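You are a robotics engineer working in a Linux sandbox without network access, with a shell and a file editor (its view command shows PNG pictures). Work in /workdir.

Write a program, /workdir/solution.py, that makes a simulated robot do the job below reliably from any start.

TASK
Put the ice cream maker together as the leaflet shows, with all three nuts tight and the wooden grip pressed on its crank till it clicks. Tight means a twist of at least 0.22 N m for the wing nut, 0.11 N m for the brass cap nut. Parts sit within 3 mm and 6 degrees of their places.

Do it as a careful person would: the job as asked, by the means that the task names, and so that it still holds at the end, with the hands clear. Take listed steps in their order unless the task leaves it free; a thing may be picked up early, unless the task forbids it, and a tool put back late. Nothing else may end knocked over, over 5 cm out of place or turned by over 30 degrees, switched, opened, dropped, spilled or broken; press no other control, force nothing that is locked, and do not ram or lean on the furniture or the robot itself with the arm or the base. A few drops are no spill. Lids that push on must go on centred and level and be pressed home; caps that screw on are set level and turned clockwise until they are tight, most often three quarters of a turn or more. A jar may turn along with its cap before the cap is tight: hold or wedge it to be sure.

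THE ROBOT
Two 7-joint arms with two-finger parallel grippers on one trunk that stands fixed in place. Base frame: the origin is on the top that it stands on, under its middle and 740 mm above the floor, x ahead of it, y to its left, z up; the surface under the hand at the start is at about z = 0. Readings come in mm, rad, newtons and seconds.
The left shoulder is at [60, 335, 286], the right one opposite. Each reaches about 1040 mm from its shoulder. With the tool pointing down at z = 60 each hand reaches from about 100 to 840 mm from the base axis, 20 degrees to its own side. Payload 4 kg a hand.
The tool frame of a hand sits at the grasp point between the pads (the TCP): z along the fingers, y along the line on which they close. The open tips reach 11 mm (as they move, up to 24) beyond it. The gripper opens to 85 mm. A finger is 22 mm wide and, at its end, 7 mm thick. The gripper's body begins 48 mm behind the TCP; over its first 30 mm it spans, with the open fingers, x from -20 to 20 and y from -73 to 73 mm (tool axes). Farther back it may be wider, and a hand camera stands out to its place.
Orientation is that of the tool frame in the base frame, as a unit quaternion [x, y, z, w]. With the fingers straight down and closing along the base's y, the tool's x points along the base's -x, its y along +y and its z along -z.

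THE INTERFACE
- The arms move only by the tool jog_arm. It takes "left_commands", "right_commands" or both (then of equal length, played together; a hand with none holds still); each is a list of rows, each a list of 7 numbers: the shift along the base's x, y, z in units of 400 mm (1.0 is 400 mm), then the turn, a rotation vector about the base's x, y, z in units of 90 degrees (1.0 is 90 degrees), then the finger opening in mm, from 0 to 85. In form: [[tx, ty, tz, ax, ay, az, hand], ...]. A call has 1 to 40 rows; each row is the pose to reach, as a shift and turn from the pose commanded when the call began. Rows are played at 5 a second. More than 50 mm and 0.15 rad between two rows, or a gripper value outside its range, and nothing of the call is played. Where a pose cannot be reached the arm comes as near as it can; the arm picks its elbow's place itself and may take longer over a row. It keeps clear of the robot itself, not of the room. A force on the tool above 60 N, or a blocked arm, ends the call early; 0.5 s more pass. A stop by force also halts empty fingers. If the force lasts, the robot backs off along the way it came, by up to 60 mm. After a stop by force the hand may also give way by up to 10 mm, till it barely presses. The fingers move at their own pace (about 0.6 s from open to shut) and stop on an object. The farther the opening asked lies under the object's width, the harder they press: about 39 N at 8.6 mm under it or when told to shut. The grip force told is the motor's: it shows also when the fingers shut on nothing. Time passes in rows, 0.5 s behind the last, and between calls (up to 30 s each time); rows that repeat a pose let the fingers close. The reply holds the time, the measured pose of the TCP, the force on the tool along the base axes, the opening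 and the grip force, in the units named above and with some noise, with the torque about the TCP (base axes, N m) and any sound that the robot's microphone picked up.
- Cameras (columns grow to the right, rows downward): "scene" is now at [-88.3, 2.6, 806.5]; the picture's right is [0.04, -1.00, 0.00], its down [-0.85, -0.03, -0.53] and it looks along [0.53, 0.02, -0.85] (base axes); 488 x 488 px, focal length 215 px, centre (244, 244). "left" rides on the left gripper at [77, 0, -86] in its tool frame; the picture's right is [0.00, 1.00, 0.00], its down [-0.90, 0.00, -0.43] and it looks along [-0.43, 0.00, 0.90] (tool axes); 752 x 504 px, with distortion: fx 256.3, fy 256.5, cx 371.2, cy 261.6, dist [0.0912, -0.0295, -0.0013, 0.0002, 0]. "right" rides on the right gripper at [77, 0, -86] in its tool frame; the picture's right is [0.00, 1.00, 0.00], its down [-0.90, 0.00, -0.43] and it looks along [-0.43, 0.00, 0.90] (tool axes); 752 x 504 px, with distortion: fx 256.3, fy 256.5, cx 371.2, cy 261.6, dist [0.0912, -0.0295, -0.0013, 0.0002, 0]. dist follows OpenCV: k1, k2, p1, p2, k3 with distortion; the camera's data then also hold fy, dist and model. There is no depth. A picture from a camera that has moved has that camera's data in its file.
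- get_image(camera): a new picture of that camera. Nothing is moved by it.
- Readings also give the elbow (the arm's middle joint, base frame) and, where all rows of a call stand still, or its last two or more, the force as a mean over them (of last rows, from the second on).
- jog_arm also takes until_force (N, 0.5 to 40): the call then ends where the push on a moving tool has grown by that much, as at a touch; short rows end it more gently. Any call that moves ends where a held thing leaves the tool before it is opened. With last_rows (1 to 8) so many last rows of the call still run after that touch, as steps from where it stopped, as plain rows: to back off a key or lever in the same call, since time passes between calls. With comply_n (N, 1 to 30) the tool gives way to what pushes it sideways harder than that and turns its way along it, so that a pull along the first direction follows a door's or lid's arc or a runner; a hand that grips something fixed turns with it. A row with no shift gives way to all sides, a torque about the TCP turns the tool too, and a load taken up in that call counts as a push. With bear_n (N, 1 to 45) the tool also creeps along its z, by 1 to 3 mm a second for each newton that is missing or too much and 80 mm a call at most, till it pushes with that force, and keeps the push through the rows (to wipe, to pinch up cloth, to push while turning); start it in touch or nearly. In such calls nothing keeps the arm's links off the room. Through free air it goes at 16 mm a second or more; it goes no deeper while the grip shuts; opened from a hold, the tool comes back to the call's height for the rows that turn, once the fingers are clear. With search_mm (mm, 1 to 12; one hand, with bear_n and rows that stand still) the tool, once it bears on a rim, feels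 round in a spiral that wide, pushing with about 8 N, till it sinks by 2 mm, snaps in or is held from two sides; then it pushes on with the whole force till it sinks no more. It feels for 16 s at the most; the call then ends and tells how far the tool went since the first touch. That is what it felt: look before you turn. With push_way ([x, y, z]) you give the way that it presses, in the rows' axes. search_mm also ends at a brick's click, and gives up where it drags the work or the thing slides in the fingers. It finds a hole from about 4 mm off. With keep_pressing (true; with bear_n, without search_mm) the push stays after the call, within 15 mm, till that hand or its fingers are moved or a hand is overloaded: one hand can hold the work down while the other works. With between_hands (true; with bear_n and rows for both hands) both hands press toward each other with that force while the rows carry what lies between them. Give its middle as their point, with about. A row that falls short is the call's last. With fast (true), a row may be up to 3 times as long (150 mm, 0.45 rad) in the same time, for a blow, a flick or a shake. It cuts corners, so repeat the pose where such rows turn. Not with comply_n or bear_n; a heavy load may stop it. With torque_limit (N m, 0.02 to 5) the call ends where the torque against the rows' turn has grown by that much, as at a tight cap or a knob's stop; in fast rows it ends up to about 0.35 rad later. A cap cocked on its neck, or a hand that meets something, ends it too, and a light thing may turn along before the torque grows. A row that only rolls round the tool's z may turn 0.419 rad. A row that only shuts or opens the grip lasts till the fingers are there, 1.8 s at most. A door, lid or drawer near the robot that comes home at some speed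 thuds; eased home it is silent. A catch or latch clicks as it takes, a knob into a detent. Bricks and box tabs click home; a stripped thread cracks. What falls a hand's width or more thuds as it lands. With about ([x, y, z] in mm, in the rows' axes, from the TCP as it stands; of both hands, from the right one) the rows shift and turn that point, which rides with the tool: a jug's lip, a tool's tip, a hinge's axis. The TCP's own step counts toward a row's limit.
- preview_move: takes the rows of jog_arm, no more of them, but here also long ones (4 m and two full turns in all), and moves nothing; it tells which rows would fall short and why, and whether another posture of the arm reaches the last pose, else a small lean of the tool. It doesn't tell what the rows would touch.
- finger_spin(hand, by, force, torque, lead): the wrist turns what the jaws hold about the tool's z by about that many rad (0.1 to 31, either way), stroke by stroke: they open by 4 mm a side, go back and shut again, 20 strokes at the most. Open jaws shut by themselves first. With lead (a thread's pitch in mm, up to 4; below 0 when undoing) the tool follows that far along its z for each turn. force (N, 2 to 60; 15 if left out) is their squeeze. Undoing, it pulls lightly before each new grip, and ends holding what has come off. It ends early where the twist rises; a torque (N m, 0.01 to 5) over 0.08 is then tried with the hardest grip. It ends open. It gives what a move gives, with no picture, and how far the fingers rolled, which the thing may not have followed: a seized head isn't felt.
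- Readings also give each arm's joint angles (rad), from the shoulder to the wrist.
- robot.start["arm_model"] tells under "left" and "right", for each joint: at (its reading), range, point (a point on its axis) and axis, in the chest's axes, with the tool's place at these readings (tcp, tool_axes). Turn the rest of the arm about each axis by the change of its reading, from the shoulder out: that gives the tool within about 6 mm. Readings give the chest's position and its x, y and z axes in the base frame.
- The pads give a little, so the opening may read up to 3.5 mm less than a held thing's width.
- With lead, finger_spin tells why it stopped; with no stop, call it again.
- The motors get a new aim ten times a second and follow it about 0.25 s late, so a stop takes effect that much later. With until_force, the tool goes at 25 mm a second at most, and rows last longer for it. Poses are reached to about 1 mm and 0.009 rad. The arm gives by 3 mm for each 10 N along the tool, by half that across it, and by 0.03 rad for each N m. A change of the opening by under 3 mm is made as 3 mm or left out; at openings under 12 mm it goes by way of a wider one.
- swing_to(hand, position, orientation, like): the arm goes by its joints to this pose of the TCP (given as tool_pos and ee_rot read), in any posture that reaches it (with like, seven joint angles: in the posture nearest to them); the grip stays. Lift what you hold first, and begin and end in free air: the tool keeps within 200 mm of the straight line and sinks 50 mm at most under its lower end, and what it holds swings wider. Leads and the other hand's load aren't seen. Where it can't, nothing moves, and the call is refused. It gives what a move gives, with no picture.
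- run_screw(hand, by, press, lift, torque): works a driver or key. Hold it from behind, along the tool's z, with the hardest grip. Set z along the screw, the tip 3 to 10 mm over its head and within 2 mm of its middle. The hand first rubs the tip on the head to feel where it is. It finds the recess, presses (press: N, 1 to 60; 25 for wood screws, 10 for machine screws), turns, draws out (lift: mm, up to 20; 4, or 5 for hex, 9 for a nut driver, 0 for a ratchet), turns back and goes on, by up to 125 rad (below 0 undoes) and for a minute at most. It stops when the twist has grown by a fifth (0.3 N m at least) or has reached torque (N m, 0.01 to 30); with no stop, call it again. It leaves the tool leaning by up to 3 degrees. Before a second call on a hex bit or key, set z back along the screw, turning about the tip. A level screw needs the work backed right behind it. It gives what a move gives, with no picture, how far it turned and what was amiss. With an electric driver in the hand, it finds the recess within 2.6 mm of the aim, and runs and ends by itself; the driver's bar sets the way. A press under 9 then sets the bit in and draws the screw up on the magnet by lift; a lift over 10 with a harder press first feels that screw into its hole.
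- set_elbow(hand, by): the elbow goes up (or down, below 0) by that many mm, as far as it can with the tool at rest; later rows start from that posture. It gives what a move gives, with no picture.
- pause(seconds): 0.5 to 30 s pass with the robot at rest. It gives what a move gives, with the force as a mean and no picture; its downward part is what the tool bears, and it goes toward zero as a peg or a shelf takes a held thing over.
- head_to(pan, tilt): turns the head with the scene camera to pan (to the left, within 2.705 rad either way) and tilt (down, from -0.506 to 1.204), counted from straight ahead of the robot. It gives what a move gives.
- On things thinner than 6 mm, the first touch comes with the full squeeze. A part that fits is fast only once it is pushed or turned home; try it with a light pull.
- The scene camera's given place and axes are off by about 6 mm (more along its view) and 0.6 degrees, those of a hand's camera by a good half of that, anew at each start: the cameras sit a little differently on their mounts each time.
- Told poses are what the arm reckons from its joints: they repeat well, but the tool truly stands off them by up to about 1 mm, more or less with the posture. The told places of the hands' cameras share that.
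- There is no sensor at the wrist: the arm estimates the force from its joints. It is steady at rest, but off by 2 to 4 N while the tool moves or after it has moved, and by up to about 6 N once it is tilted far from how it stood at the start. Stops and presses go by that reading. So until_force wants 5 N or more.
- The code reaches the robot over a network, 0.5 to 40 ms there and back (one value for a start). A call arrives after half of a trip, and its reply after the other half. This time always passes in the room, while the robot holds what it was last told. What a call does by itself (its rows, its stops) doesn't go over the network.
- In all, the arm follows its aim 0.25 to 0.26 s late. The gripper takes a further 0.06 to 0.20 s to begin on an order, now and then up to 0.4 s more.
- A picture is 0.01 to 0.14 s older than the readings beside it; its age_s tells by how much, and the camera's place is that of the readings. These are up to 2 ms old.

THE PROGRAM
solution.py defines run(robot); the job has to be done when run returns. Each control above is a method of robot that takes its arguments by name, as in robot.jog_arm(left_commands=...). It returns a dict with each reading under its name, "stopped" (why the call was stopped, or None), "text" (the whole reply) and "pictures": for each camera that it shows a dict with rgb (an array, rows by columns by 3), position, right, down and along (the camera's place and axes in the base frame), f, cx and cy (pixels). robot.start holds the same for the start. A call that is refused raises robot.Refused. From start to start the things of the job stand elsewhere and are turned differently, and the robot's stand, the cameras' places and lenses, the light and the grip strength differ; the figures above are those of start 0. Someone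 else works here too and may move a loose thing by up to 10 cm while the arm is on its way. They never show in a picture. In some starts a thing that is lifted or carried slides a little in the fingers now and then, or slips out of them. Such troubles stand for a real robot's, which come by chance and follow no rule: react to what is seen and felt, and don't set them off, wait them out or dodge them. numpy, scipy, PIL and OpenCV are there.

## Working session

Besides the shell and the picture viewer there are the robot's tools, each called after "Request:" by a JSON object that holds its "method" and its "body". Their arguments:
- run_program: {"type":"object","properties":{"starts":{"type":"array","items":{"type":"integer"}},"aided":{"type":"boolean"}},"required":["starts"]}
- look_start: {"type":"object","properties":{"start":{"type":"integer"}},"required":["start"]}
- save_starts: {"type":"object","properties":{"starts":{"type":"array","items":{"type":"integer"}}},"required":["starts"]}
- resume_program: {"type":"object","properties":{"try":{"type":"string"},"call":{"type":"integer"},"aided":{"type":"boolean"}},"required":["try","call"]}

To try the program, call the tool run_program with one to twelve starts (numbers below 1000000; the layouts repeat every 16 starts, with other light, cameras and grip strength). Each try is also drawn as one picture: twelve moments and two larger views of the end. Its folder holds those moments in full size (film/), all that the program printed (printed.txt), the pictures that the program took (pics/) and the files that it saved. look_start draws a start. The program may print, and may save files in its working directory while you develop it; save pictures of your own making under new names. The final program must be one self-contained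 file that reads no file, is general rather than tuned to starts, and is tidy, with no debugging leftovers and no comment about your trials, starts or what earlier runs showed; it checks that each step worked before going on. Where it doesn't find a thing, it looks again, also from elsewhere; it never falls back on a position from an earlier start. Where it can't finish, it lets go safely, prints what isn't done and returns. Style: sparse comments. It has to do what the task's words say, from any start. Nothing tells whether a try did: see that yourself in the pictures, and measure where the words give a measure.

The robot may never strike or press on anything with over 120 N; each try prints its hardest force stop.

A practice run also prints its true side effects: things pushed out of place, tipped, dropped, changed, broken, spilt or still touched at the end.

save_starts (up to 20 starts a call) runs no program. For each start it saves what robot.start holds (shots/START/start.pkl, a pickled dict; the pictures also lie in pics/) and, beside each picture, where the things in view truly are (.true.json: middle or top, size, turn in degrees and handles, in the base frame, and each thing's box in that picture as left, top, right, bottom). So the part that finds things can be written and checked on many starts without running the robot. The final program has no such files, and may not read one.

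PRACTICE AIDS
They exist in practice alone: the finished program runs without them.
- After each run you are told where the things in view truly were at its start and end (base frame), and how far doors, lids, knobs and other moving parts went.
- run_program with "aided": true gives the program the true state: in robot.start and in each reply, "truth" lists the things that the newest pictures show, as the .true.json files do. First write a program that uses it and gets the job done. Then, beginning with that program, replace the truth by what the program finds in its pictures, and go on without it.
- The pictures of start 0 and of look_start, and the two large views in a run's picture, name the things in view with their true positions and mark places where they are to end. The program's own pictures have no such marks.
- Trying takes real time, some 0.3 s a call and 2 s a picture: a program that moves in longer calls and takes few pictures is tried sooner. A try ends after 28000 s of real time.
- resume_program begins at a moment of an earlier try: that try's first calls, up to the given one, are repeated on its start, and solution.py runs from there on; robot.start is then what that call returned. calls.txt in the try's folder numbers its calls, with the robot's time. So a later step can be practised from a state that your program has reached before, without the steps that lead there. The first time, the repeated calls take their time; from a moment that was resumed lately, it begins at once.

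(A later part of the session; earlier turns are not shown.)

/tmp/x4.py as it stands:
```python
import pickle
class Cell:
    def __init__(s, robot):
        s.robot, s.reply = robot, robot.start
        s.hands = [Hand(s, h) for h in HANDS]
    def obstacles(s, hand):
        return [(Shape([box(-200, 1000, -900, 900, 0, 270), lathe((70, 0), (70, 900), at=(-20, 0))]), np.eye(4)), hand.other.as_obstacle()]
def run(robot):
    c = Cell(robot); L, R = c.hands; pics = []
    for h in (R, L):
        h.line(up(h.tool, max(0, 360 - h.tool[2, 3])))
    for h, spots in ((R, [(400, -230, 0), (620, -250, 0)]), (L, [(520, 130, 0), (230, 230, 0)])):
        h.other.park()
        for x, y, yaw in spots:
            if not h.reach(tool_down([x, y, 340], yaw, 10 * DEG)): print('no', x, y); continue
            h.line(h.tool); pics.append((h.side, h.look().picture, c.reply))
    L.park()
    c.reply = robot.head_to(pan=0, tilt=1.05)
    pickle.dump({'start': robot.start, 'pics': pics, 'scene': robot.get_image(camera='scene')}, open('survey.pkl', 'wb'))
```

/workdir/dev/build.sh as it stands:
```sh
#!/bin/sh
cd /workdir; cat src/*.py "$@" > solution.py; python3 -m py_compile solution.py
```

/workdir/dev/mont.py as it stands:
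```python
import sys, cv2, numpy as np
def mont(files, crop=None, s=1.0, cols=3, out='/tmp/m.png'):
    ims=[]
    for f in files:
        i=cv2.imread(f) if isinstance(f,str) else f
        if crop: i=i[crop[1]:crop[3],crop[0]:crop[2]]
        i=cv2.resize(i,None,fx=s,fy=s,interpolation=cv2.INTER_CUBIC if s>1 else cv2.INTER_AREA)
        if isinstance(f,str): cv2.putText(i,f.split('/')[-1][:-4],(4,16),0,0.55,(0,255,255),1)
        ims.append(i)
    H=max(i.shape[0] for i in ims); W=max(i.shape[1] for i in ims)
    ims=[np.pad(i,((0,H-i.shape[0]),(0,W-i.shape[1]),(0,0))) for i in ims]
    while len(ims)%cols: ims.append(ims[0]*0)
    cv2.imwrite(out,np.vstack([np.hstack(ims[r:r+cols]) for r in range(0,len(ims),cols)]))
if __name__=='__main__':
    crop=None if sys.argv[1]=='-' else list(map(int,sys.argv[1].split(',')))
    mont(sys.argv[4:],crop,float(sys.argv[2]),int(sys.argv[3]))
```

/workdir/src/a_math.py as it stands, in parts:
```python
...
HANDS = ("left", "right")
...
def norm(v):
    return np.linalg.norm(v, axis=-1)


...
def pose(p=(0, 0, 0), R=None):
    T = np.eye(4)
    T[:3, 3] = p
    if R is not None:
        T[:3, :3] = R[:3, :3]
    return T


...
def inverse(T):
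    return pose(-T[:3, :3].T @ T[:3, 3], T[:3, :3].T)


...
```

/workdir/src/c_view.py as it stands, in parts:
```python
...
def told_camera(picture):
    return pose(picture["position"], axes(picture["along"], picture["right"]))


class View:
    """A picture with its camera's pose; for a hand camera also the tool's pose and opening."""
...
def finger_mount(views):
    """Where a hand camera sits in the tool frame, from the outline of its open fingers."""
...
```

Request:
{"method": "run_program", "body": {"starts": [0,7], "aided": true}}

```text
start 0: the program ran to its end; ended at 31 s after 19 calls; force stops 0; side effects: none; picture: runs/010_start0/film.png
truly, at the start (base frame, mm): ice cream pail middle [346.0, -64.0, 104.0], turned 135.0 degrees; cream can middle [153.0, 159.0, 81.0], turned 58.0 degrees; dasher middle [450.0, 117.0, 32.0], turned 95.0 degrees; can lid middle [511.0, -214.0, 21.0], turned 135.0 degrees; cross frame middle [664.0, -254.0, 29.0], turned -135.0 degrees; crank arm middle [582.0, -155.0, 26.0], turned 135.0 degrees; wing nut middle [779.0, -137.0, 9.0], turned -24.0 degrees; wing nut middle [764.0, -258.0, 8.0], turned 5.0 degrees; brass cap nut middle [533.0, 106.0, 10.0], turned -73.0 degrees; crank grip middle [621.0, 25.0, 12.0], turned 113.0 degrees; ice cream maker leaflet middle [384.0, -449.0, 133.0], turned 122.0 degrees; ice cream parts board middle [603.0, -193.0, 9.0], turned 135.0 degrees; ice cream parts board middle [241.0, 205.0, 9.0], turned 134.0 degrees
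truly, at the end (base frame, mm): ice cream pail middle [346.0, -64.0, 104.0], turned 135.0 degrees; cream can middle [153.0, 159.0, 81.0], turned 58.0 degrees; dasher middle [450.0, 117.0, 32.0], turned 95.0 degrees; can lid middle [511.0, -214.0, 21.0], turned 135.0 degrees; cross frame middle [664.0, -254.0, 29.0], turned -135.0 degrees; crank arm middle [582.0, -155.0, 26.0], turned 135.0 degrees; wing nut middle [779.0, -137.0, 9.0], turned -24.0 degrees; wing nut middle [764.0, -258.0, 8.0], turned 5.0 degrees; brass cap nut middle [533.0, 106.0, 10.0], turned -73.0 degrees; crank grip middle [621.0, 25.0, 12.0], turned 113.0 degrees; ice cream maker leaflet middle [384.0, -449.0, 133.0], turned 122.0 degrees

start 7: the program ran to its end; ended at 30 s after 19 calls; force stops 0; side effects: none; picture: runs/010_start7/film.png
truly, at the start (base frame, mm): ice cream pail middle [346.0, -64.0, 104.0], turned 135.0 degrees; cream can middle [206.0, 90.0, 81.0], turned -174.0 degrees; dasher middle [398.0, 63.0, 97.0], turned -52.0 degrees; can lid middle [548.0, -219.0, 21.0], turned 148.0 degrees; cross frame middle [710.0, -226.0, 29.0], turned -136.0 degrees; crank arm middle [651.0, -124.0, 26.0], turned -104.0 degrees; wing nut middle [604.0, 80.0, 8.0], turned 80.0 degrees; wing nut middle [512.0, 95.0, 8.0], turned 4.0 degrees; brass cap nut middle [717.0, -142.0, 18.0], turned 120.0 degrees; crank grip middle [594.0, 20.0, 12.0], turned -132.0 degrees; ice cream maker leaflet middle [394.0, -451.0, 133.0], turned 143.0 degrees; ice cream parts board middle [244.0, 216.0, 9.0], turned 135.0 degrees
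truly, at the end (base frame, mm): ice cream pail middle [346.0, -64.0, 104.0], turned 135.0 degrees; cream can middle [206.0, 90.0, 81.0], turned -174.0 degrees; dasher middle [398.0, 63.0, 97.0], turned -52.0 degrees; can lid middle [548.0, -219.0, 21.0], turned 148.0 degrees; cross frame middle [710.0, -226.0, 29.0], turned -136.0 degrees; crank arm middle [651.0, -124.0, 26.0], turned -104.0 degrees; wing nut middle [604.0, 80.0, 8.0], turned 80.0 degrees; wing nut middle [512.0, 95.0, 8.0], turned 4.0 degrees; brass cap nut middle [717.0, -142.0, 18.0], turned 120.0 degrees; crank grip middle [594.0, 20.0, 12.0], turned -132.0 degrees; ice cream maker leaflet middle [394.0, -451.0, 133.0], turned 143.0 degrees
```

```bash
cd /workdir && cat runs/010_start7/calls.txt | tr '\n' ';'; python3 dev/mont.py - 0.7 3 runs/010_start7/pics/*[1-9]_*.png; ls runs/010_start7/pics
```

```text
1 0.9 s jog_arm;2 1.9 s jog_arm;3 6.3 s swing_to;4 8.0 s swing_to;5 8.9 s jog_arm;6 9.0 s get_image;7 11.7 s swing_to;8 12.6 s jog_arm;9 12.6 s get_image;10 18.0 s swing_to;11 21.4 s swing_to;12 22.3 s jog_arm;13 22.3 s get_image;14 24.9 s swing_to;15 25.8 s jog_arm;16 25.8 s get_image;17 29.2 s swing_to;18 30.2 s head_to;19 30.2 s get_image;000_left.json
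000_left.png
000_right.json
000_right.png
000_scene.json
000_scene.png
007_right.json
007_right.png
011_right.json
011_right.png
016_left.json
016_left.png
020_left.json
020_left.png
024_scene.json
024_scene.png
```

View /tmp/m.png

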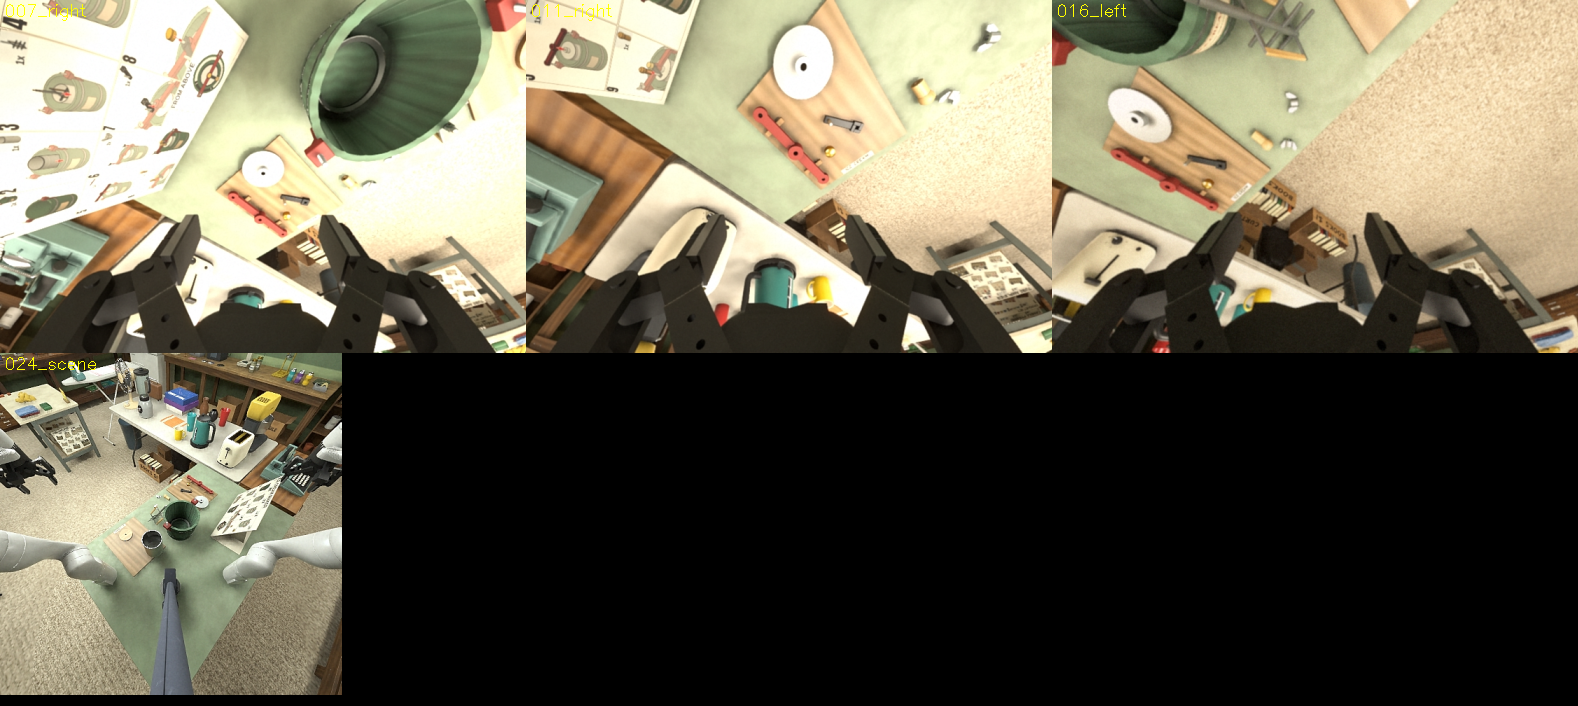

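```bash
cd /workdir && sed -i 's/for h, spots in .*/for h, spots in ((R, [(400, -200, 0.3), (650, -200, 0.6)]), (L, [(560, 80, 0.7), (330, 150, 0.7), (200, 330, 0.5)])):/; s/yaw, 10 \* DEG/yaw, -10 * DEG/' /tmp/x4.py && dev/build.sh /tmp/x4.py
```

```text
(no output)
```

Request:
{"method": "run_program", "body": {"starts": [16,17,18,19,20,21,22,23], "aided": true}}

```text
start 16: the program ran to its end; ended at 32 s after 19 calls; force stops 0; side effects: none; picture: runs/011_start16/film.png
truly, at the start (base frame, mm): ice cream pail middle [346.0, -64.0, 104.0], turned 135.0 degrees; cream can middle [153.0, 159.0, 81.0], turned 58.0 degrees; dasher middle [450.0, 117.0, 32.0], turned 95.0 degrees; can lid middle [511.0, -214.0, 21.0], turned 135.0 degrees; cross frame middle [664.0, -254.0, 29.0], turned -135.0 degrees; crank arm middle [582.0, -155.0, 26.0], turned 135.0 degrees; wing nut middle [779.0, -137.0, 9.0], turned -24.0 degrees; wing nut middle [764.0, -258.0, 8.0], turned 5.0 degrees; brass cap nut middle [533.0, 106.0, 10.0], turned -73.0 degrees; crank grip middle [621.0, 25.0, 12.0], turned 113.0 degrees; ice cream parts board middle [241.0, 205.0, 9.0], turned 134.0 degrees; ice cream maker leaflet middle [384.0, -449.0, 133.0], turned 122.0 degrees
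truly, at the end (base frame, mm): ice cream pail middle [346.0, -64.0, 104.0], turned 135.0 degrees; cream can middle [153.0, 159.0, 81.0], turned 58.0 degrees; dasher middle [450.0, 117.0, 32.0], turned 95.0 degrees; can lid middle [511.0, -214.0, 21.0], turned 135.0 degrees; cross frame middle [664.0, -254.0, 29.0], turned -135.0 degrees; crank arm middle [582.0, -155.0, 26.0], turned 135.0 degrees; wing nut middle [779.0, -137.0, 9.0], turned -24.0 degrees; wing nut middle [764.0, -258.0, 8.0], turned 5.0 degrees; brass cap nut middle [533.0, 106.0, 10.0], turned -73.0 degrees; crank grip middle [621.0, 25.0, 12.0], turned 113.0 degrees; ice cream maker leaflet middle [384.0, -449.0, 133.0], turned 122.0 degrees
no 650 -200

start 17: the program ran to its end; ended at 35 s after 19 calls; force stops 0; side effects: none; picture: runs/011_start17/film.png
truly, at the start (base frame, mm): ice cream pail middle [346.0, -134.0, 104.0], turned 135.0 degrees; cream can middle [173.0, 32.0, 81.0], turned 9.0 degrees; dasher middle [325.0, -3.0, 32.0], turned -79.0 degrees; can lid middle [518.0, -282.0, 21.0], turned 36.0 degrees; cross frame middle [687.0, -298.0, 29.0], turned -135.0 degrees; crank arm middle [626.0, -250.0, 26.0], turned 131.0 degrees; wing nut middle [787.0, -281.0, 8.0], turned -107.0 degrees; wing nut middle [741.0, -185.0, 16.0], turned -128.0 degrees; brass cap nut middle [626.0, -94.0, 18.0], turned -150.0 degrees; crank grip middle [677.0, -52.0, 16.0], turned 21.0 degrees; ice cream maker leaflet middle [399.0, -529.0, 133.0], turned 136.0 degrees
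truly, at the end (base frame, mm): ice cream pail middle [346.0, -134.0, 104.0], turned 135.0 degrees; cream can middle [173.0, 32.0, 81.0], turned 9.0 degrees; dasher middle [325.0, -3.0, 32.0], turned -79.0 degrees; can lid middle [518.0, -282.0, 21.0], turned 36.0 degrees; cross frame middle [687.0, -298.0, 29.0], turned -135.0 degrees; crank arm middle [626.0, -250.0, 26.0], turned 131.0 degrees; wing nut middle [787.0, -281.0, 8.0], turned -107.0 degrees; wing nut middle [741.0, -185.0, 16.0], turned -128.0 degrees; brass cap nut middle [626.0, -94.0, 18.0], turned -150.0 degrees; crank grip middle [677.0, -52.0, 16.0], turned 21.0 degrees; ice cream maker leaflet middle [399.0, -529.0, 133.0], turned 136.0 degrees
no 650 -200

start 18: the program ran to its end; ended at 30 s after 19 calls; force stops 0; side effects: none; picture: runs/011_start18/film.png
truly, at the start (base frame, mm): ice cream pail middle [382.0, -28.0, 104.0], turned 135.0 degrees; cream can middle [200.0, 101.0, 78.0], turned 19.0 degrees; dasher middle [128.0, 388.0, 32.0], turned 62.0 degrees; can lid middle [564.0, -183.0, 21.0], turned 11.0 degrees; cross frame middle [722.0, -192.0, 29.0], turned -135.0 degrees; crank arm middle [640.0, -93.0, 26.0], turned 135.0 degrees; wing nut middle [552.0, 216.0, 8.0], turned 42.0 degrees; wing nut middle [709.0, 59.0, 8.0], turned 160.0 degrees; brass cap nut middle [540.0, 153.0, 10.0], turned 81.0 degrees; crank grip middle [575.0, 9.0, 12.0], turned -3.0 degrees; ice cream maker leaflet middle [448.0, -393.0, 133.0], turned 138.0 degrees; ice cream parts board middle [294.0, 251.0, 9.0], turned 135.0 degrees; ice cream parts board middle [661.0, -131.0, 9.0], turned 135.0 degrees
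truly, at the end (base frame, mm): ice cream pail middle [382.0, -28.0, 104.0], turned 135.0 degrees; cream can middle [200.0, 101.0, 78.0], turned 19.0 degrees; dasher middle [128.0, 388.0, 32.0], turned 62.0 degrees; can lid middle [564.0, -183.0, 21.0], turned 11.0 degrees; cross frame middle [722.0, -192.0, 29.0], turned -135.0 degrees; crank arm middle [640.0, -93.0, 26.0], turned 135.0 degrees; wing nut middle [709.0, 59.0, 8.0], turned 160.0 degrees; brass cap nut middle [540.0, 153.0, 10.0], turned 81.0 degrees; crank grip middle [575.0, 9.0, 12.0], turned -3.0 degrees; ice cream maker leaflet middle [448.0, -393.0, 133.0], turned 138.0 degrees
no 650 -200

start 19: the program ran to its end; ended at 35 s after 19 calls; force stops 0; side effects: none; picture: runs/011_start19/film.png
truly, at the start (base frame, mm): ice cream pail middle [276.0, -134.0, 104.0], turned 135.0 degrees; cream can middle [142.0, 73.0, 81.0], turned -91.0 degrees; dasher middle [280.0, 122.0, 40.0], turned -99.0 degrees; can lid middle [472.0, -272.0, 21.0], turned 162.0 degrees; cross frame middle [630.0, -328.0, 23.0], turned 63.0 degrees; crank arm middle [534.0, -199.0, 26.0], turned 135.0 degrees; wing nut middle [635.0, -95.0, 9.0], turned -50.0 degrees; wing nut middle [542.0, -58.0, 9.0], turned -152.0 degrees; brass cap nut middle [466.0, 6.0, 10.0], turned 160.0 degrees; crank grip middle [456.0, -106.0, 12.0], turned -162.0 degrees; ice cream maker leaflet middle [345.0, -507.0, 133.0], turned 137.0 degrees; ice cream parts board middle [555.0, -237.0, 9.0], turned 135.0 degrees
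truly, at the end (base frame, mm): ice cream pail middle [276.0, -134.0, 104.0], turned 135.0 degrees; cream can middle [142.0, 73.0, 81.0], turned -91.0 degrees; dasher middle [280.0, 122.0, 40.0], turned -99.0 degrees; can lid middle [472.0, -272.0, 21.0], turned 162.0 degrees; cross frame middle [630.0, -328.0, 23.0], turned 63.0 degrees; crank arm middle [534.0, -199.0, 26.0], turned 135.0 degrees; wing nut middle [635.0, -95.0, 9.0], turned -50.0 degrees; wing nut middle [542.0, -58.0, 9.0], turned -152.0 degrees; brass cap nut middle [466.0, 6.0, 10.0], turned 160.0 degrees; crank grip middle [456.0, -106.0, 12.0], turned -162.0 degrees; ice cream maker leaflet middle [345.0, -507.0, 133.0], turned 137.0 degrees
no 650 -200

start 20: the program ran to its end; ended at 35 s after 19 calls; force stops 0; side effects: none; picture: runs/011_start20/film.png
truly, at the start (base frame, mm): ice cream pail middle [265.0, -101.0, 104.0], turned -135.0 degrees; cream can middle [104.0, 156.0, 81.0], turned 143.0 degrees; dasher middle [74.0, 75.0, 36.0], turned -109.0 degrees; can lid middle [482.0, -261.0, 21.0], turned 93.0 degrees; cross frame middle [676.0, -249.0, 29.0], turned -134.0 degrees; crank arm middle [574.0, -166.0, 26.0], turned 131.0 degrees; wing nut middle [495.0, 147.0, 8.0], turned -106.0 degrees; wing nut middle [539.0, 37.0, 8.0], turned 132.0 degrees; brass cap nut middle [562.0, -73.0, 18.0], turned 166.0 degrees; crank grip middle [488.0, -43.0, 12.0], turned -89.0 degrees; ice cream parts board middle [209.0, 180.0, 9.0], turned 135.0 degrees; ice cream maker leaflet middle [376.0, -483.0, 133.0], turned 135.0 degrees
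truly, at the end (base frame, mm): ice cream pail middle [265.0, -101.0, 104.0], turned -135.0 degrees; cream can middle [104.0, 156.0, 81.0], turned 143.0 degrees; dasher middle [74.0, 75.0, 36.0], turned -109.0 degrees; can lid middle [482.0, -261.0, 21.0], turned 93.0 degrees; cross frame middle [676.0, -249.0, 29.0], turned -134.0 degrees; crank arm middle [574.0, -166.0, 26.0], turned 131.0 degrees; wing nut middle [495.0, 147.0, 8.0], turned -106.0 degrees; wing nut middle [539.0, 37.0, 8.0], turned 132.0 degrees; brass cap nut middle [562.0, -73.0, 18.0], turned 166.0 degrees; crank grip middle [488.0, -43.0, 12.0], turned -89.0 degrees; ice cream maker leaflet middle [376.0, -483.0, 133.0], turned 135.0 degrees
no 650 -200

start 21: the program ran to its end; ended at 31 s after 19 calls; force stops 0; side effects: none; picture: runs/011_start21/film.png
truly, at the start (base frame, mm): ice cream pail middle [393.0, -19.0, 104.0], turned 132.0 degrees; cream can middle [266.0, 172.0, 81.0], turned -97.0 degrees; dasher middle [129.0, 398.0, 32.0], turned -127.0 degrees; can lid middle [569.0, -152.0, 21.0], turned 135.0 degrees; cross frame middle [775.0, -180.0, 27.0], turned -116.0 degrees; crank arm middle [640.0, -93.0, 26.0], turned 135.0 degrees; wing nut middle [480.0, 208.0, 8.0], turned -100.0 degrees; wing nut middle [606.0, 109.0, 8.0], turned 94.0 degrees; brass cap nut middle [504.0, 163.0, 10.0], turned 131.0 degrees; crank grip middle [796.0, -16.0, 12.0], turned -65.0 degrees; ice cream parts board middle [291.0, 259.0, 9.0], turned 136.0 degrees; ice cream maker leaflet middle [437.0, -397.0, 133.0], turned 129.0 degrees
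truly, at the end (base frame, mm): ice cream pail middle [393.0, -19.0, 104.0], turned 132.0 degrees; cream can middle [266.0, 172.0, 81.0], turned -97.0 degrees; dasher middle [129.0, 398.0, 32.0], turned -127.0 degrees; can lid middle [569.0, -152.0, 21.0], turned 135.0 degrees; cross frame middle [775.0, -180.0, 27.0], turned -116.0 degrees; crank arm middle [640.0, -93.0, 26.0], turned 135.0 degrees; wing nut middle [480.0, 208.0, 8.0], turned -100.0 degrees; wing nut middle [606.0, 109.0, 8.0], turned 94.0 degrees; brass cap nut middle [504.0, 163.0, 10.0], turned 131.0 degrees; crank grip middle [796.0, -16.0, 12.0], turned -65.0 degrees; ice cream maker leaflet middle [437.0, -397.0, 133.0], turned 129.0 degrees
no 650 -200

start 22: the program ran to its end; ended at 31 s after 19 calls; force stops 0; side effects: none; picture: runs/011_start22/film.png
truly, at the start (base frame, mm): ice cream pail middle [382.0, -28.0, 104.0], turned 135.0 degrees; cream can middle [233.0, 154.0, 81.0], turned -92.0 degrees; dasher middle [424.0, 121.0, 32.0], turned 120.0 degrees; can lid middle [569.0, -152.0, 21.0], turned 135.0 degrees; cross frame middle [722.0, -192.0, 29.0], turned -135.0 degrees; crank arm middle [640.0, -93.0, 26.0], turned 135.0 degrees; wing nut middle [814.0, -173.0, 8.0], turned 46.0 degrees; wing nut middle [679.0, 74.0, 8.0], turned -155.0 degrees; brass cap nut middle [748.0, -317.0, 10.0], turned 19.0 degrees; crank grip middle [616.0, 95.0, 12.0], turned 26.0 degrees; ice cream maker leaflet middle [453.0, -393.0, 133.0], turned 134.0 degrees; ice cream parts board middle [661.0, -131.0, 9.0], turned 135.0 degrees; ice cream parts board middle [292.0, 257.0, 9.0], turned 133.0 degrees
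truly, at the end (base frame, mm): ice cream pail middle [382.0, -28.0, 104.0], turned 135.0 degrees; cream can middle [233.0, 154.0, 81.0], turned -92.0 degrees; dasher middle [424.0, 121.0, 32.0], turned 120.0 degrees; can lid middle [569.0, -152.0, 21.0], turned 135.0 degrees; cross frame middle [722.0, -192.0, 29.0], turned -135.0 degrees; crank arm middle [640.0, -93.0, 26.0], turned 135.0 degrees; wing nut middle [814.0, -173.0, 8.0], turned 46.0 degrees; wing nut middle [679.0, 74.0, 8.0], turned -155.0 degrees; brass cap nut middle [748.0, -317.0, 10.0], turned 19.0 degrees; crank grip middle [616.0, 95.0, 12.0], turned 26.0 degrees; ice cream maker leaflet middle [453.0, -393.0, 133.0], turned 134.0 degrees
no 650 -200

start 23: the program ran to its end; ended at 36 s after 19 calls; force stops 0; side effects: none; picture: runs/011_start23/film.png
truly, at the start (base frame, mm): ice cream pail middle [346.0, -64.0, 104.0], turned 135.0 degrees; cream can middle [206.0, 90.0, 81.0], turned -174.0 degrees; dasher middle [398.0, 64.0, 97.0], turned -52.0 degrees; can lid middle [548.0, -218.0, 21.0], turned 148.0 degrees; cross frame middle [710.0, -226.0, 29.0], turned -136.0 degrees; crank arm middle [651.0, -123.0, 26.0], turned -104.0 degrees; wing nut middle [604.0, 81.0, 8.0], turned 80.0 degrees; wing nut middle [512.0, 95.0, 8.0], turned 4.0 degrees; brass cap nut middle [717.0, -142.0, 18.0], turned 120.0 degrees; crank grip middle [594.0, 20.0, 12.0], turned -132.0 degrees; ice cream maker leaflet middle [395.0, -451.0, 133.0], turned 143.0 degrees; ice cream parts board middle [244.0, 216.0, 9.0], turned 135.0 degrees; ice cream parts board middle [650.0, -164.0, 9.0], turned 134.0 degrees
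truly, at the end (base frame, mm): ice cream pail middle [346.0, -64.0, 104.0], turned 135.0 degrees; cream can middle [206.0, 90.0, 81.0], turned -174.0 degrees; dasher middle [398.0, 64.0, 97.0], turned -52.0 degrees; can lid middle [548.0, -218.0, 21.0], turned 148.0 degrees; cross frame middle [710.0, -226.0, 29.0], turned -136.0 degrees; crank arm middle [651.0, -123.0, 26.0], turned -104.0 degrees; wing nut middle [604.0, 81.0, 8.0], turned 80.0 degrees; wing nut middle [512.0, 95.0, 8.0], turned 4.0 degrees; brass cap nut middle [717.0, -142.0, 18.0], turned 120.0 degrees; crank grip middle [594.0, 20.0, 12.0], turned -132.0 degrees; ice cream maker leaflet middle [395.0, -451.0, 133.0], turned 143.0 degrees
no 650 -200
```

Request:
{"method": "run_program", "body": {"starts": [24,25,26,27,28,29,30,31], "aided": true}}

```text
start 24: the program ran to its end; ended at 32 s after 19 calls; force stops 0; side effects: none; picture: runs/012_start24/film.png
truly, at the start (base frame, mm): ice cream pail middle [382.0, -28.0, 104.0], turned 135.0 degrees; cream can middle [187.0, 102.0, 79.0], turned 83.0 degrees; dasher middle [481.0, 123.0, 31.0], turned 82.0 degrees; can lid middle [540.0, -182.0, 21.0], turned -113.0 degrees; cross frame middle [761.0, -163.0, 29.0], turned -120.0 degrees; crank arm middle [640.0, -93.0, 26.0], turned 135.0 degrees; wing nut middle [425.0, 129.0, 8.0], turned 155.0 degrees; wing nut middle [636.0, 117.0, 8.0], turned -45.0 degrees; brass cap nut middle [531.0, 149.0, 10.0], turned 3.0 degrees; crank grip middle [568.0, -16.0, 12.0], turned 151.0 degrees; ice cream parts board middle [661.0, -131.0, 9.0], turned 135.0 degrees; ice cream parts board middle [275.0, 245.0, 9.0], turned 134.0 degrees; ice cream maker leaflet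 middle [438.0, -416.0, 133.0], turned 144.0 degrees
truly, at the end (base frame, mm): ice cream pail middle [382.0, -28.0, 104.0], turned 135.0 degrees; cream can middle [187.0, 102.0, 79.0], turned 83.0 degrees; dasher middle [481.0, 123.0, 31.0], turned 82.0 degrees; can lid middle [540.0, -182.0, 21.0], turned -113.0 degrees; cross frame middle [761.0, -163.0, 29.0], turned -120.0 degrees; crank arm middle [640.0, -93.0, 26.0], turned 135.0 degrees; wing nut middle [425.0, 129.0, 8.0], turned 155.0 degrees; wing nut middle [636.0, 117.0, 8.0], turned -45.0 degrees; brass cap nut middle [531.0, 149.0, 10.0], turned 3.0 degrees; crank grip middle [568.0, -16.0, 12.0], turned 151.0 degrees; ice cream maker leaflet middle [438.0, -416.0, 133.0], turned 144.0 degrees
no 650 -200

start 25: the program ran to its end; ended at 30 s after 19 calls; force stops 0; side effects: none; picture: runs/012_start25/film.png
truly, at the start (base frame, mm): ice cream pail middle [382.0, -28.0, 104.0], turned 135.0 degrees; cream can middle [187.0, 113.0, 79.0], turned 126.0 degrees; dasher middle [158.0, 283.0, 36.0], turned 122.0 degrees; can lid middle [536.0, -192.0, 21.0], turned -132.0 degrees; cross frame middle [722.0, -192.0, 29.0], turned -135.0 degrees; crank arm middle [655.0, -82.0, 26.0], turned -159.0 degrees; wing nut middle [577.0, 111.0, 8.0], turned 28.0 degrees; wing nut middle [794.0, -211.0, 8.0], turned -102.0 degrees; brass cap nut middle [559.0, 56.0, 10.0], turned -126.0 degrees; crank grip middle [798.0, -49.0, 17.0], turned 30.0 degrees; ice cream maker leaflet middle [437.0, -412.0, 133.0], turned 140.0 degrees; ice cream parts board middle [279.0, 251.0, 9.0], turned 135.0 degrees; ice cream parts board middle [661.0, -131.0, 9.0], turned 135.0 degrees
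truly, at the end (base frame, mm): ice cream pail middle [382.0, -28.0, 104.0], turned 135.0 degrees; cream can middle [187.0, 113.0, 79.0], turned 126.0 degrees; dasher middle [158.0, 283.0, 36.0], turned 122.0 degrees; can lid middle [536.0, -192.0, 21.0], turned -132.0 degrees; cross frame middle [722.0, -192.0, 29.0], turned -135.0 degrees; crank arm middle [655.0, -82.0, 26.0], turned -159.0 degrees; wing nut middle [577.0, 111.0, 8.0], turned 28.0 degrees; wing nut middle [794.0, -211.0, 8.0], turned -102.0 degrees; brass cap nut middle [559.0, 56.0, 10.0], turned -126.0 degrees; crank grip middle [798.0, -49.0, 17.0], turned 30.0 degrees; ice cream maker leaflet middle [437.0, -412.0, 133.0], turned 140.0 degrees
no 650 -200

start 26: the program ran to its end; ended at 46 s after 21 calls; force stops 0; side effects: none; picture: runs/012_start26/film.png
truly, at the start (base frame, mm): ice cream pail middle [311.0, -170.0, 104.0], turned 135.0 degrees; cream can middle [135.0, -48.0, 78.0], turned 133.0 degrees; dasher middle [330.0, 24.0, 32.0], turned 75.0 degrees; can lid middle [498.0, -294.0, 21.0], turned 135.0 degrees; cross frame middle [674.0, -339.0, 29.0], turned 44.0 degrees; crank arm middle [569.0, -234.0, 26.0], turned 135.0 degrees; wing nut middle [721.0, -374.0, 8.0], turned 110.0 degrees; wing nut middle [655.0, -130.0, 16.0], turned 25.0 degrees; brass cap nut middle [534.0, -43.0, 10.0], turned -162.0 degrees; crank grip middle [717.0, -167.0, 16.0], turned 45.0 degrees; ice cream maker leaflet middle [370.0, -550.0, 133.0], turned 139.0 degrees
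truly, at the end (base frame, mm): ice cream pail middle [311.0, -170.0, 104.0], turned 135.0 degrees; cream can middle [135.0, -48.0, 78.0], turned 133.0 degrees; dasher middle [330.0, 24.0, 32.0], turned 75.0 degrees; can lid middle [498.0, -294.0, 21.0], turned 135.0 degrees; cross frame middle [674.0, -339.0, 29.0], turned 44.0 degrees; crank arm middle [569.0, -234.0, 26.0], turned 135.0 degrees; wing nut middle [655.0, -130.0, 16.0], turned 25.0 degrees; brass cap nut middle [534.0, -43.0, 10.0], turned -162.0 degrees; crank grip middle [717.0, -167.0, 16.0], turned 45.0 degrees; ice cream maker leaflet middle [370.0, -550.0, 133.0], turned 139.0 degrees
no 650 -200

start 27: the program ran to its end; ended at 30 s after 19 calls; force stops 0; side effects: none; picture: runs/012_start27/film.png
truly, at the start (base frame, mm): ice cream pail middle [315.0, -159.0, 104.0], turned 135.0 degrees; cream can middle [393.0, 62.0, 77.0], turned 68.0 degrees; dasher middle [210.0, 176.0, 40.0], turned -64.0 degrees; can lid middle [458.0, -335.0, 21.0], turned -60.0 degrees; cross frame middle [654.0, -376.0, 23.0], turned -121.0 degrees; crank arm middle [560.0, -258.0, 26.0], turned -20.0 degrees; wing nut middle [484.0, 28.0, 8.0], turned -150.0 degrees; wing nut middle [527.0, -147.0, 9.0], turned -95.0 degrees; brass cap nut middle [686.0, -137.0, 10.0], turned -29.0 degrees; crank grip middle [523.0, -55.0, 12.0], turned 47.0 degrees; ice cream maker leaflet middle [340.0, -540.0, 133.0], turned 133.0 degrees; ice cream parts board middle [590.0, -272.0, 9.0], turned 135.0 degrees; ice cream parts board middle [209.0, 110.0, 9.0], turned 135.0 degrees
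truly, at the end (base frame, mm): ice cream pail middle [315.0, -159.0, 104.0], turned 135.0 degrees; cream can middle [393.0, 62.0, 77.0], turned 68.0 degrees; dasher middle [210.0, 176.0, 40.0], turned -64.0 degrees; can lid middle [458.0, -335.0, 21.0], turned -60.0 degrees; cross frame middle [654.0, -376.0, 23.0], turned -121.0 degrees; crank arm middle [560.0, -258.0, 26.0], turned -20.0 degrees; wing nut middle [484.0, 28.0, 8.0], turned -150.0 degrees; wing nut middle [527.0, -147.0, 9.0], turned -95.0 degrees; brass cap nut middle [686.0, -137.0, 10.0], turned -29.0 degrees; crank grip middle [523.0, -55.0, 12.0], turned 47.0 degrees; ice cream maker leaflet middle [340.0, -540.0, 133.0], turned 133.0 degrees
no 650 -200

start 28: the program ran to its end; ended at 30 s after 19 calls; force stops 0; side effects: none; picture: runs/012_start28/film.png
truly, at the start (base frame, mm): ice cream pail middle [364.0, -68.0, 104.0], turned -138.0 degrees; cream can middle [169.0, 82.0, 81.0], turned 141.0 degrees; dasher middle [381.0, 71.0, 32.0], turned -105.0 degrees; can lid middle [461.0, -243.0, 21.0], turned 138.0 degrees; cross frame middle [651.0, -262.0, 29.0], turned -135.0 degrees; crank arm middle [569.0, -163.0, 26.0], turned 135.0 degrees; wing nut middle [467.0, 109.0, 8.0], turned 171.0 degrees; wing nut middle [548.0, -287.0, 16.0], turned 4.0 degrees; brass cap nut middle [608.0, -82.0, 18.0], turned -180.0 degrees; crank grip middle [676.0, -382.0, 12.0], turned 117.0 degrees; ice cream parts board middle [590.0, -202.0, 9.0], turned 135.0 degrees; ice cream maker leaflet middle [388.0, -464.0, 133.0], turned 133.0 degrees; ice cream parts board middle [217.0, 185.0, 9.0], turned 138.0 degrees
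truly, at the end (base frame, mm): ice cream pail middle [364.0, -68.0, 104.0], turned -138.0 degrees; cream can middle [169.0, 82.0, 81.0], turned 141.0 degrees; dasher middle [381.0, 71.0, 32.0], turned -105.0 degrees; can lid middle [461.0, -243.0, 21.0], turned 138.0 degrees; cross frame middle [651.0, -262.0, 29.0], turned -135.0 degrees; crank arm middle [569.0, -163.0, 26.0], turned 135.0 degrees; wing nut middle [467.0, 109.0, 8.0], turned 171.0 degrees; wing nut middle [548.0, -287.0, 16.0], turned 4.0 degrees; brass cap nut middle [608.0, -82.0, 18.0], turned -180.0 degrees; crank grip middle [676.0, -382.0, 12.0], turned 117.0 degrees; ice cream maker leaflet middle [388.0, -464.0, 133.0], turned 133.0 degrees
no 650 -200

start 29: the program ran to its end; ended at 31 s after 19 calls; force stops 0; side effects: none; picture: runs/012_start29/film.png
truly, at the start (base frame, mm): ice cream pail middle [382.0, -99.0, 104.0], turned 135.0 degrees; cream can middle [247.0, 57.0, 81.0], turned -149.0 degrees; dasher middle [241.0, 417.0, 32.0], turned -19.0 degrees; can lid middle [576.0, -215.0, 21.0], turned 132.0 degrees; cross frame middle [727.0, -262.0, 29.0], turned -138.0 degrees; crank arm middle [669.0, -142.0, 26.0], turned 51.0 degrees; wing nut middle [542.0, 95.0, 8.0], turned -128.0 degrees; wing nut middle [623.0, -61.0, 9.0], turned -127.0 degrees; brass cap nut middle [428.0, 62.0, 10.0], turned -120.0 degrees; crank grip middle [642.0, -3.0, 12.0], turned -80.0 degrees; ice cream parts board middle [279.0, 180.0, 9.0], turned 135.0 degrees; ice cream maker leaflet middle [401.0, -454.0, 133.0], turned 127.0 degrees
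truly, at the end (base frame, mm): ice cream pail middle [382.0, -99.0, 104.0], turned 135.0 degrees; cream can middle [247.0, 57.0, 81.0], turned -149.0 degrees; dasher middle [241.0, 417.0, 32.0], turned -19.0 degrees; can lid middle [576.0, -215.0, 21.0], turned 132.0 degrees; cross frame middle [727.0, -262.0, 29.0], turned -138.0 degrees; crank arm middle [669.0, -142.0, 26.0], turned 51.0 degrees; wing nut middle [542.0, 95.0, 8.0], turned -128.0 degrees; wing nut middle [623.0, -61.0, 9.0], turned -127.0 degrees; brass cap nut middle [428.0, 62.0, 10.0], turned -120.0 degrees; crank grip middle [642.0, -3.0, 12.0], turned -80.0 degrees; ice cream maker leaflet middle [401.0, -454.0, 133.0], turned 127.0 degrees
no 650 -200

start 30: the program ran to its end; ended at 31 s after 19 calls; force stops 0; side effects: none; picture: runs/012_start30/film.png
truly, at the start (base frame, mm): ice cream pail middle [382.0, -28.0, 104.0], turned 135.0 degrees; cream can middle [214.0, 141.0, 81.0], turned -173.0 degrees; dasher middle [318.0, 262.0, 45.0], turned 20.0 degrees; can lid middle [569.0, -152.0, 21.0], turned 135.0 degrees; cross frame middle [722.0, -192.0, 29.0], turned -135.0 degrees; crank arm middle [665.0, -181.0, 26.0], turned -137.0 degrees; wing nut middle [480.0, 180.0, 8.0], turned -122.0 degrees; wing nut middle [751.0, -248.0, 8.0], turned 166.0 degrees; brass cap nut middle [681.0, -375.0, 10.0], turned 141.0 degrees; crank grip middle [528.0, 146.0, 12.0], turned -172.0 degrees; ice cream maker leaflet middle [467.0, -396.0, 133.0], turned 135.0 degrees; ice cream parts board middle [279.0, 251.0, 9.0], turned 135.0 degrees; ice cream parts board middle [661.0, -131.0, 9.0], turned 135.0 degrees
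truly, at the end (base frame, mm): ice cream pail middle [382.0, -28.0, 104.0], turned 135.0 degrees; cream can middle [214.0, 141.0, 81.0], turned -173.0 degrees; dasher middle [318.0, 262.0, 45.0], turned 20.0 degrees; can lid middle [569.0, -152.0, 21.0], turned 135.0 degrees; cross frame middle [722.0, -192.0, 29.0], turned -135.0 degrees; crank arm middle [665.0, -181.0, 26.0], turned -137.0 degrees; wing nut middle [480.0, 180.0, 8.0], turned -122.0 degrees; wing nut middle [751.0, -248.0, 8.0], turned 166.0 degrees; brass cap nut middle [681.0, -375.0, 10.0], turned 141.0 degrees; crank grip middle [528.0, 146.0, 12.0], turned -172.0 degrees; ice cream maker leaflet middle [467.0, -396.0, 133.0], turned 135.0 degrees
no 650 -200

start 31: the program ran to its end; ended at 30 s after 19 calls; force stops 0; side effects: none; picture: runs/012_start31/film.png
truly, at the start (base frame, mm): ice cream pail middle [382.0, -99.0, 104.0], turned 135.0 degrees; cream can middle [157.0, 2.0, 77.0], turned 65.0 degrees; dasher middle [435.0, 27.0, 32.0], turned 36.0 degrees; can lid middle [585.0, -245.0, 21.0], turned 137.0 degrees; cross frame middle [787.0, -259.0, 29.0], turned 34.0 degrees; crank arm middle [695.0, -158.0, 26.0], turned -154.0 degrees; wing nut middle [551.0, 67.0, 8.0], turned 145.0 degrees; wing nut middle [637.0, -314.0, 16.0], turned -141.0 degrees; brass cap nut middle [472.0, 67.0, 10.0], turned -126.0 degrees; crank grip middle [558.0, -17.0, 12.0], turned 142.0 degrees; ice cream maker leaflet middle [432.0, -479.0, 133.0], turned 140.0 degrees; ice cream parts board middle [676.0, -220.0, 9.0], turned 137.0 degrees; ice cream parts board middle [259.0, 158.0, 9.0], turned 137.0 degrees
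truly, at the end (base frame, mm): ice cream pail middle [382.0, -99.0, 104.0], turned 135.0 degrees; cream can middle [157.0, 2.0, 77.0], turned 65.0 degrees; dasher middle [435.0, 27.0, 32.0], turned 36.0 degrees; can lid middle [585.0, -245.0, 21.0], turned 137.0 degrees; cross frame middle [787.0, -259.0, 29.0], turned 34.0 degrees; crank arm middle [695.0, -158.0, 26.0], turned -154.0 degrees; wing nut middle [551.0, 67.0, 8.0], turned 145.0 degrees; wing nut middle [637.0, -314.0, 16.0], turned -141.0 degrees; brass cap nut middle [472.0, 67.0, 10.0], turned -126.0 degrees; crank grip middle [558.0, -17.0, 12.0], turned 142.0 degrees; ice cream maker leaflet middle [432.0, -479.0, 133.0], turned 140.0 degrees
no 650 -200
```

```bash
cd /workdir
cat >> dev/lib.py <<'EOF'

def survey(i):
    """views (hand views..., scene last), truth dict of layout"""
    f = glob.glob(f'/workdir/runs/01[12]_start{i}/survey.pkl')[0]; z = pickle.load(open(f, 'rb')); st = z['start']
    views = []
    for h in HANDS:
        tool = pose(st[h + '_tool_pos'], Rotation.from_quat(st[h + '_ee_rot']).as_matrix())
        told = inverse(tool) @ told_camera(st['pictures'][h])
        pics = [st['pictures'][h]] + [p for s, p, r in z['pics'] if s == h]
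        m = finger_mount([View(p, np.eye(4)) for p in pics])
        for p in pics:
            T = told_camera(p) @ inverse(told); views.append(View(p, T @ m, T, 85.0))
    p = z['scene']['pictures']['scene']; views.append(View(p, told_camera(p)))
    return views, truth_of(i)
def truth_of(i):
    out = {}
    for f in glob.glob(f'/workdir/shots/*/pics/*.true.json'):
        if int(f.split('/')[3]) % 16 == i % 16:
            for t in json.load(open(f))['things']:
                L = out.setdefault(t['name'], [])
                if not any(norm(np.array(t['centre']) - u['centre']) < 6 for u in L): L.append(t)
    return out
EOF
cat > /tmp/t.py <<'EOF'
exec(open('/workdir/dev/lib.py').read())
ims=[]
for i in (18,20,23,26):
    views,tr=survey(i)
    ims+= [cv2.resize(v.rgb[...,::-1],None,fx=.55,fy=.55,interpolation=cv2.INTER_AREA) for v in (views[5],views[1],views[2],views[3])]
mont(ims,cols=4)
EOF
python3 /tmp/t.py
```

```text
(no output)
```

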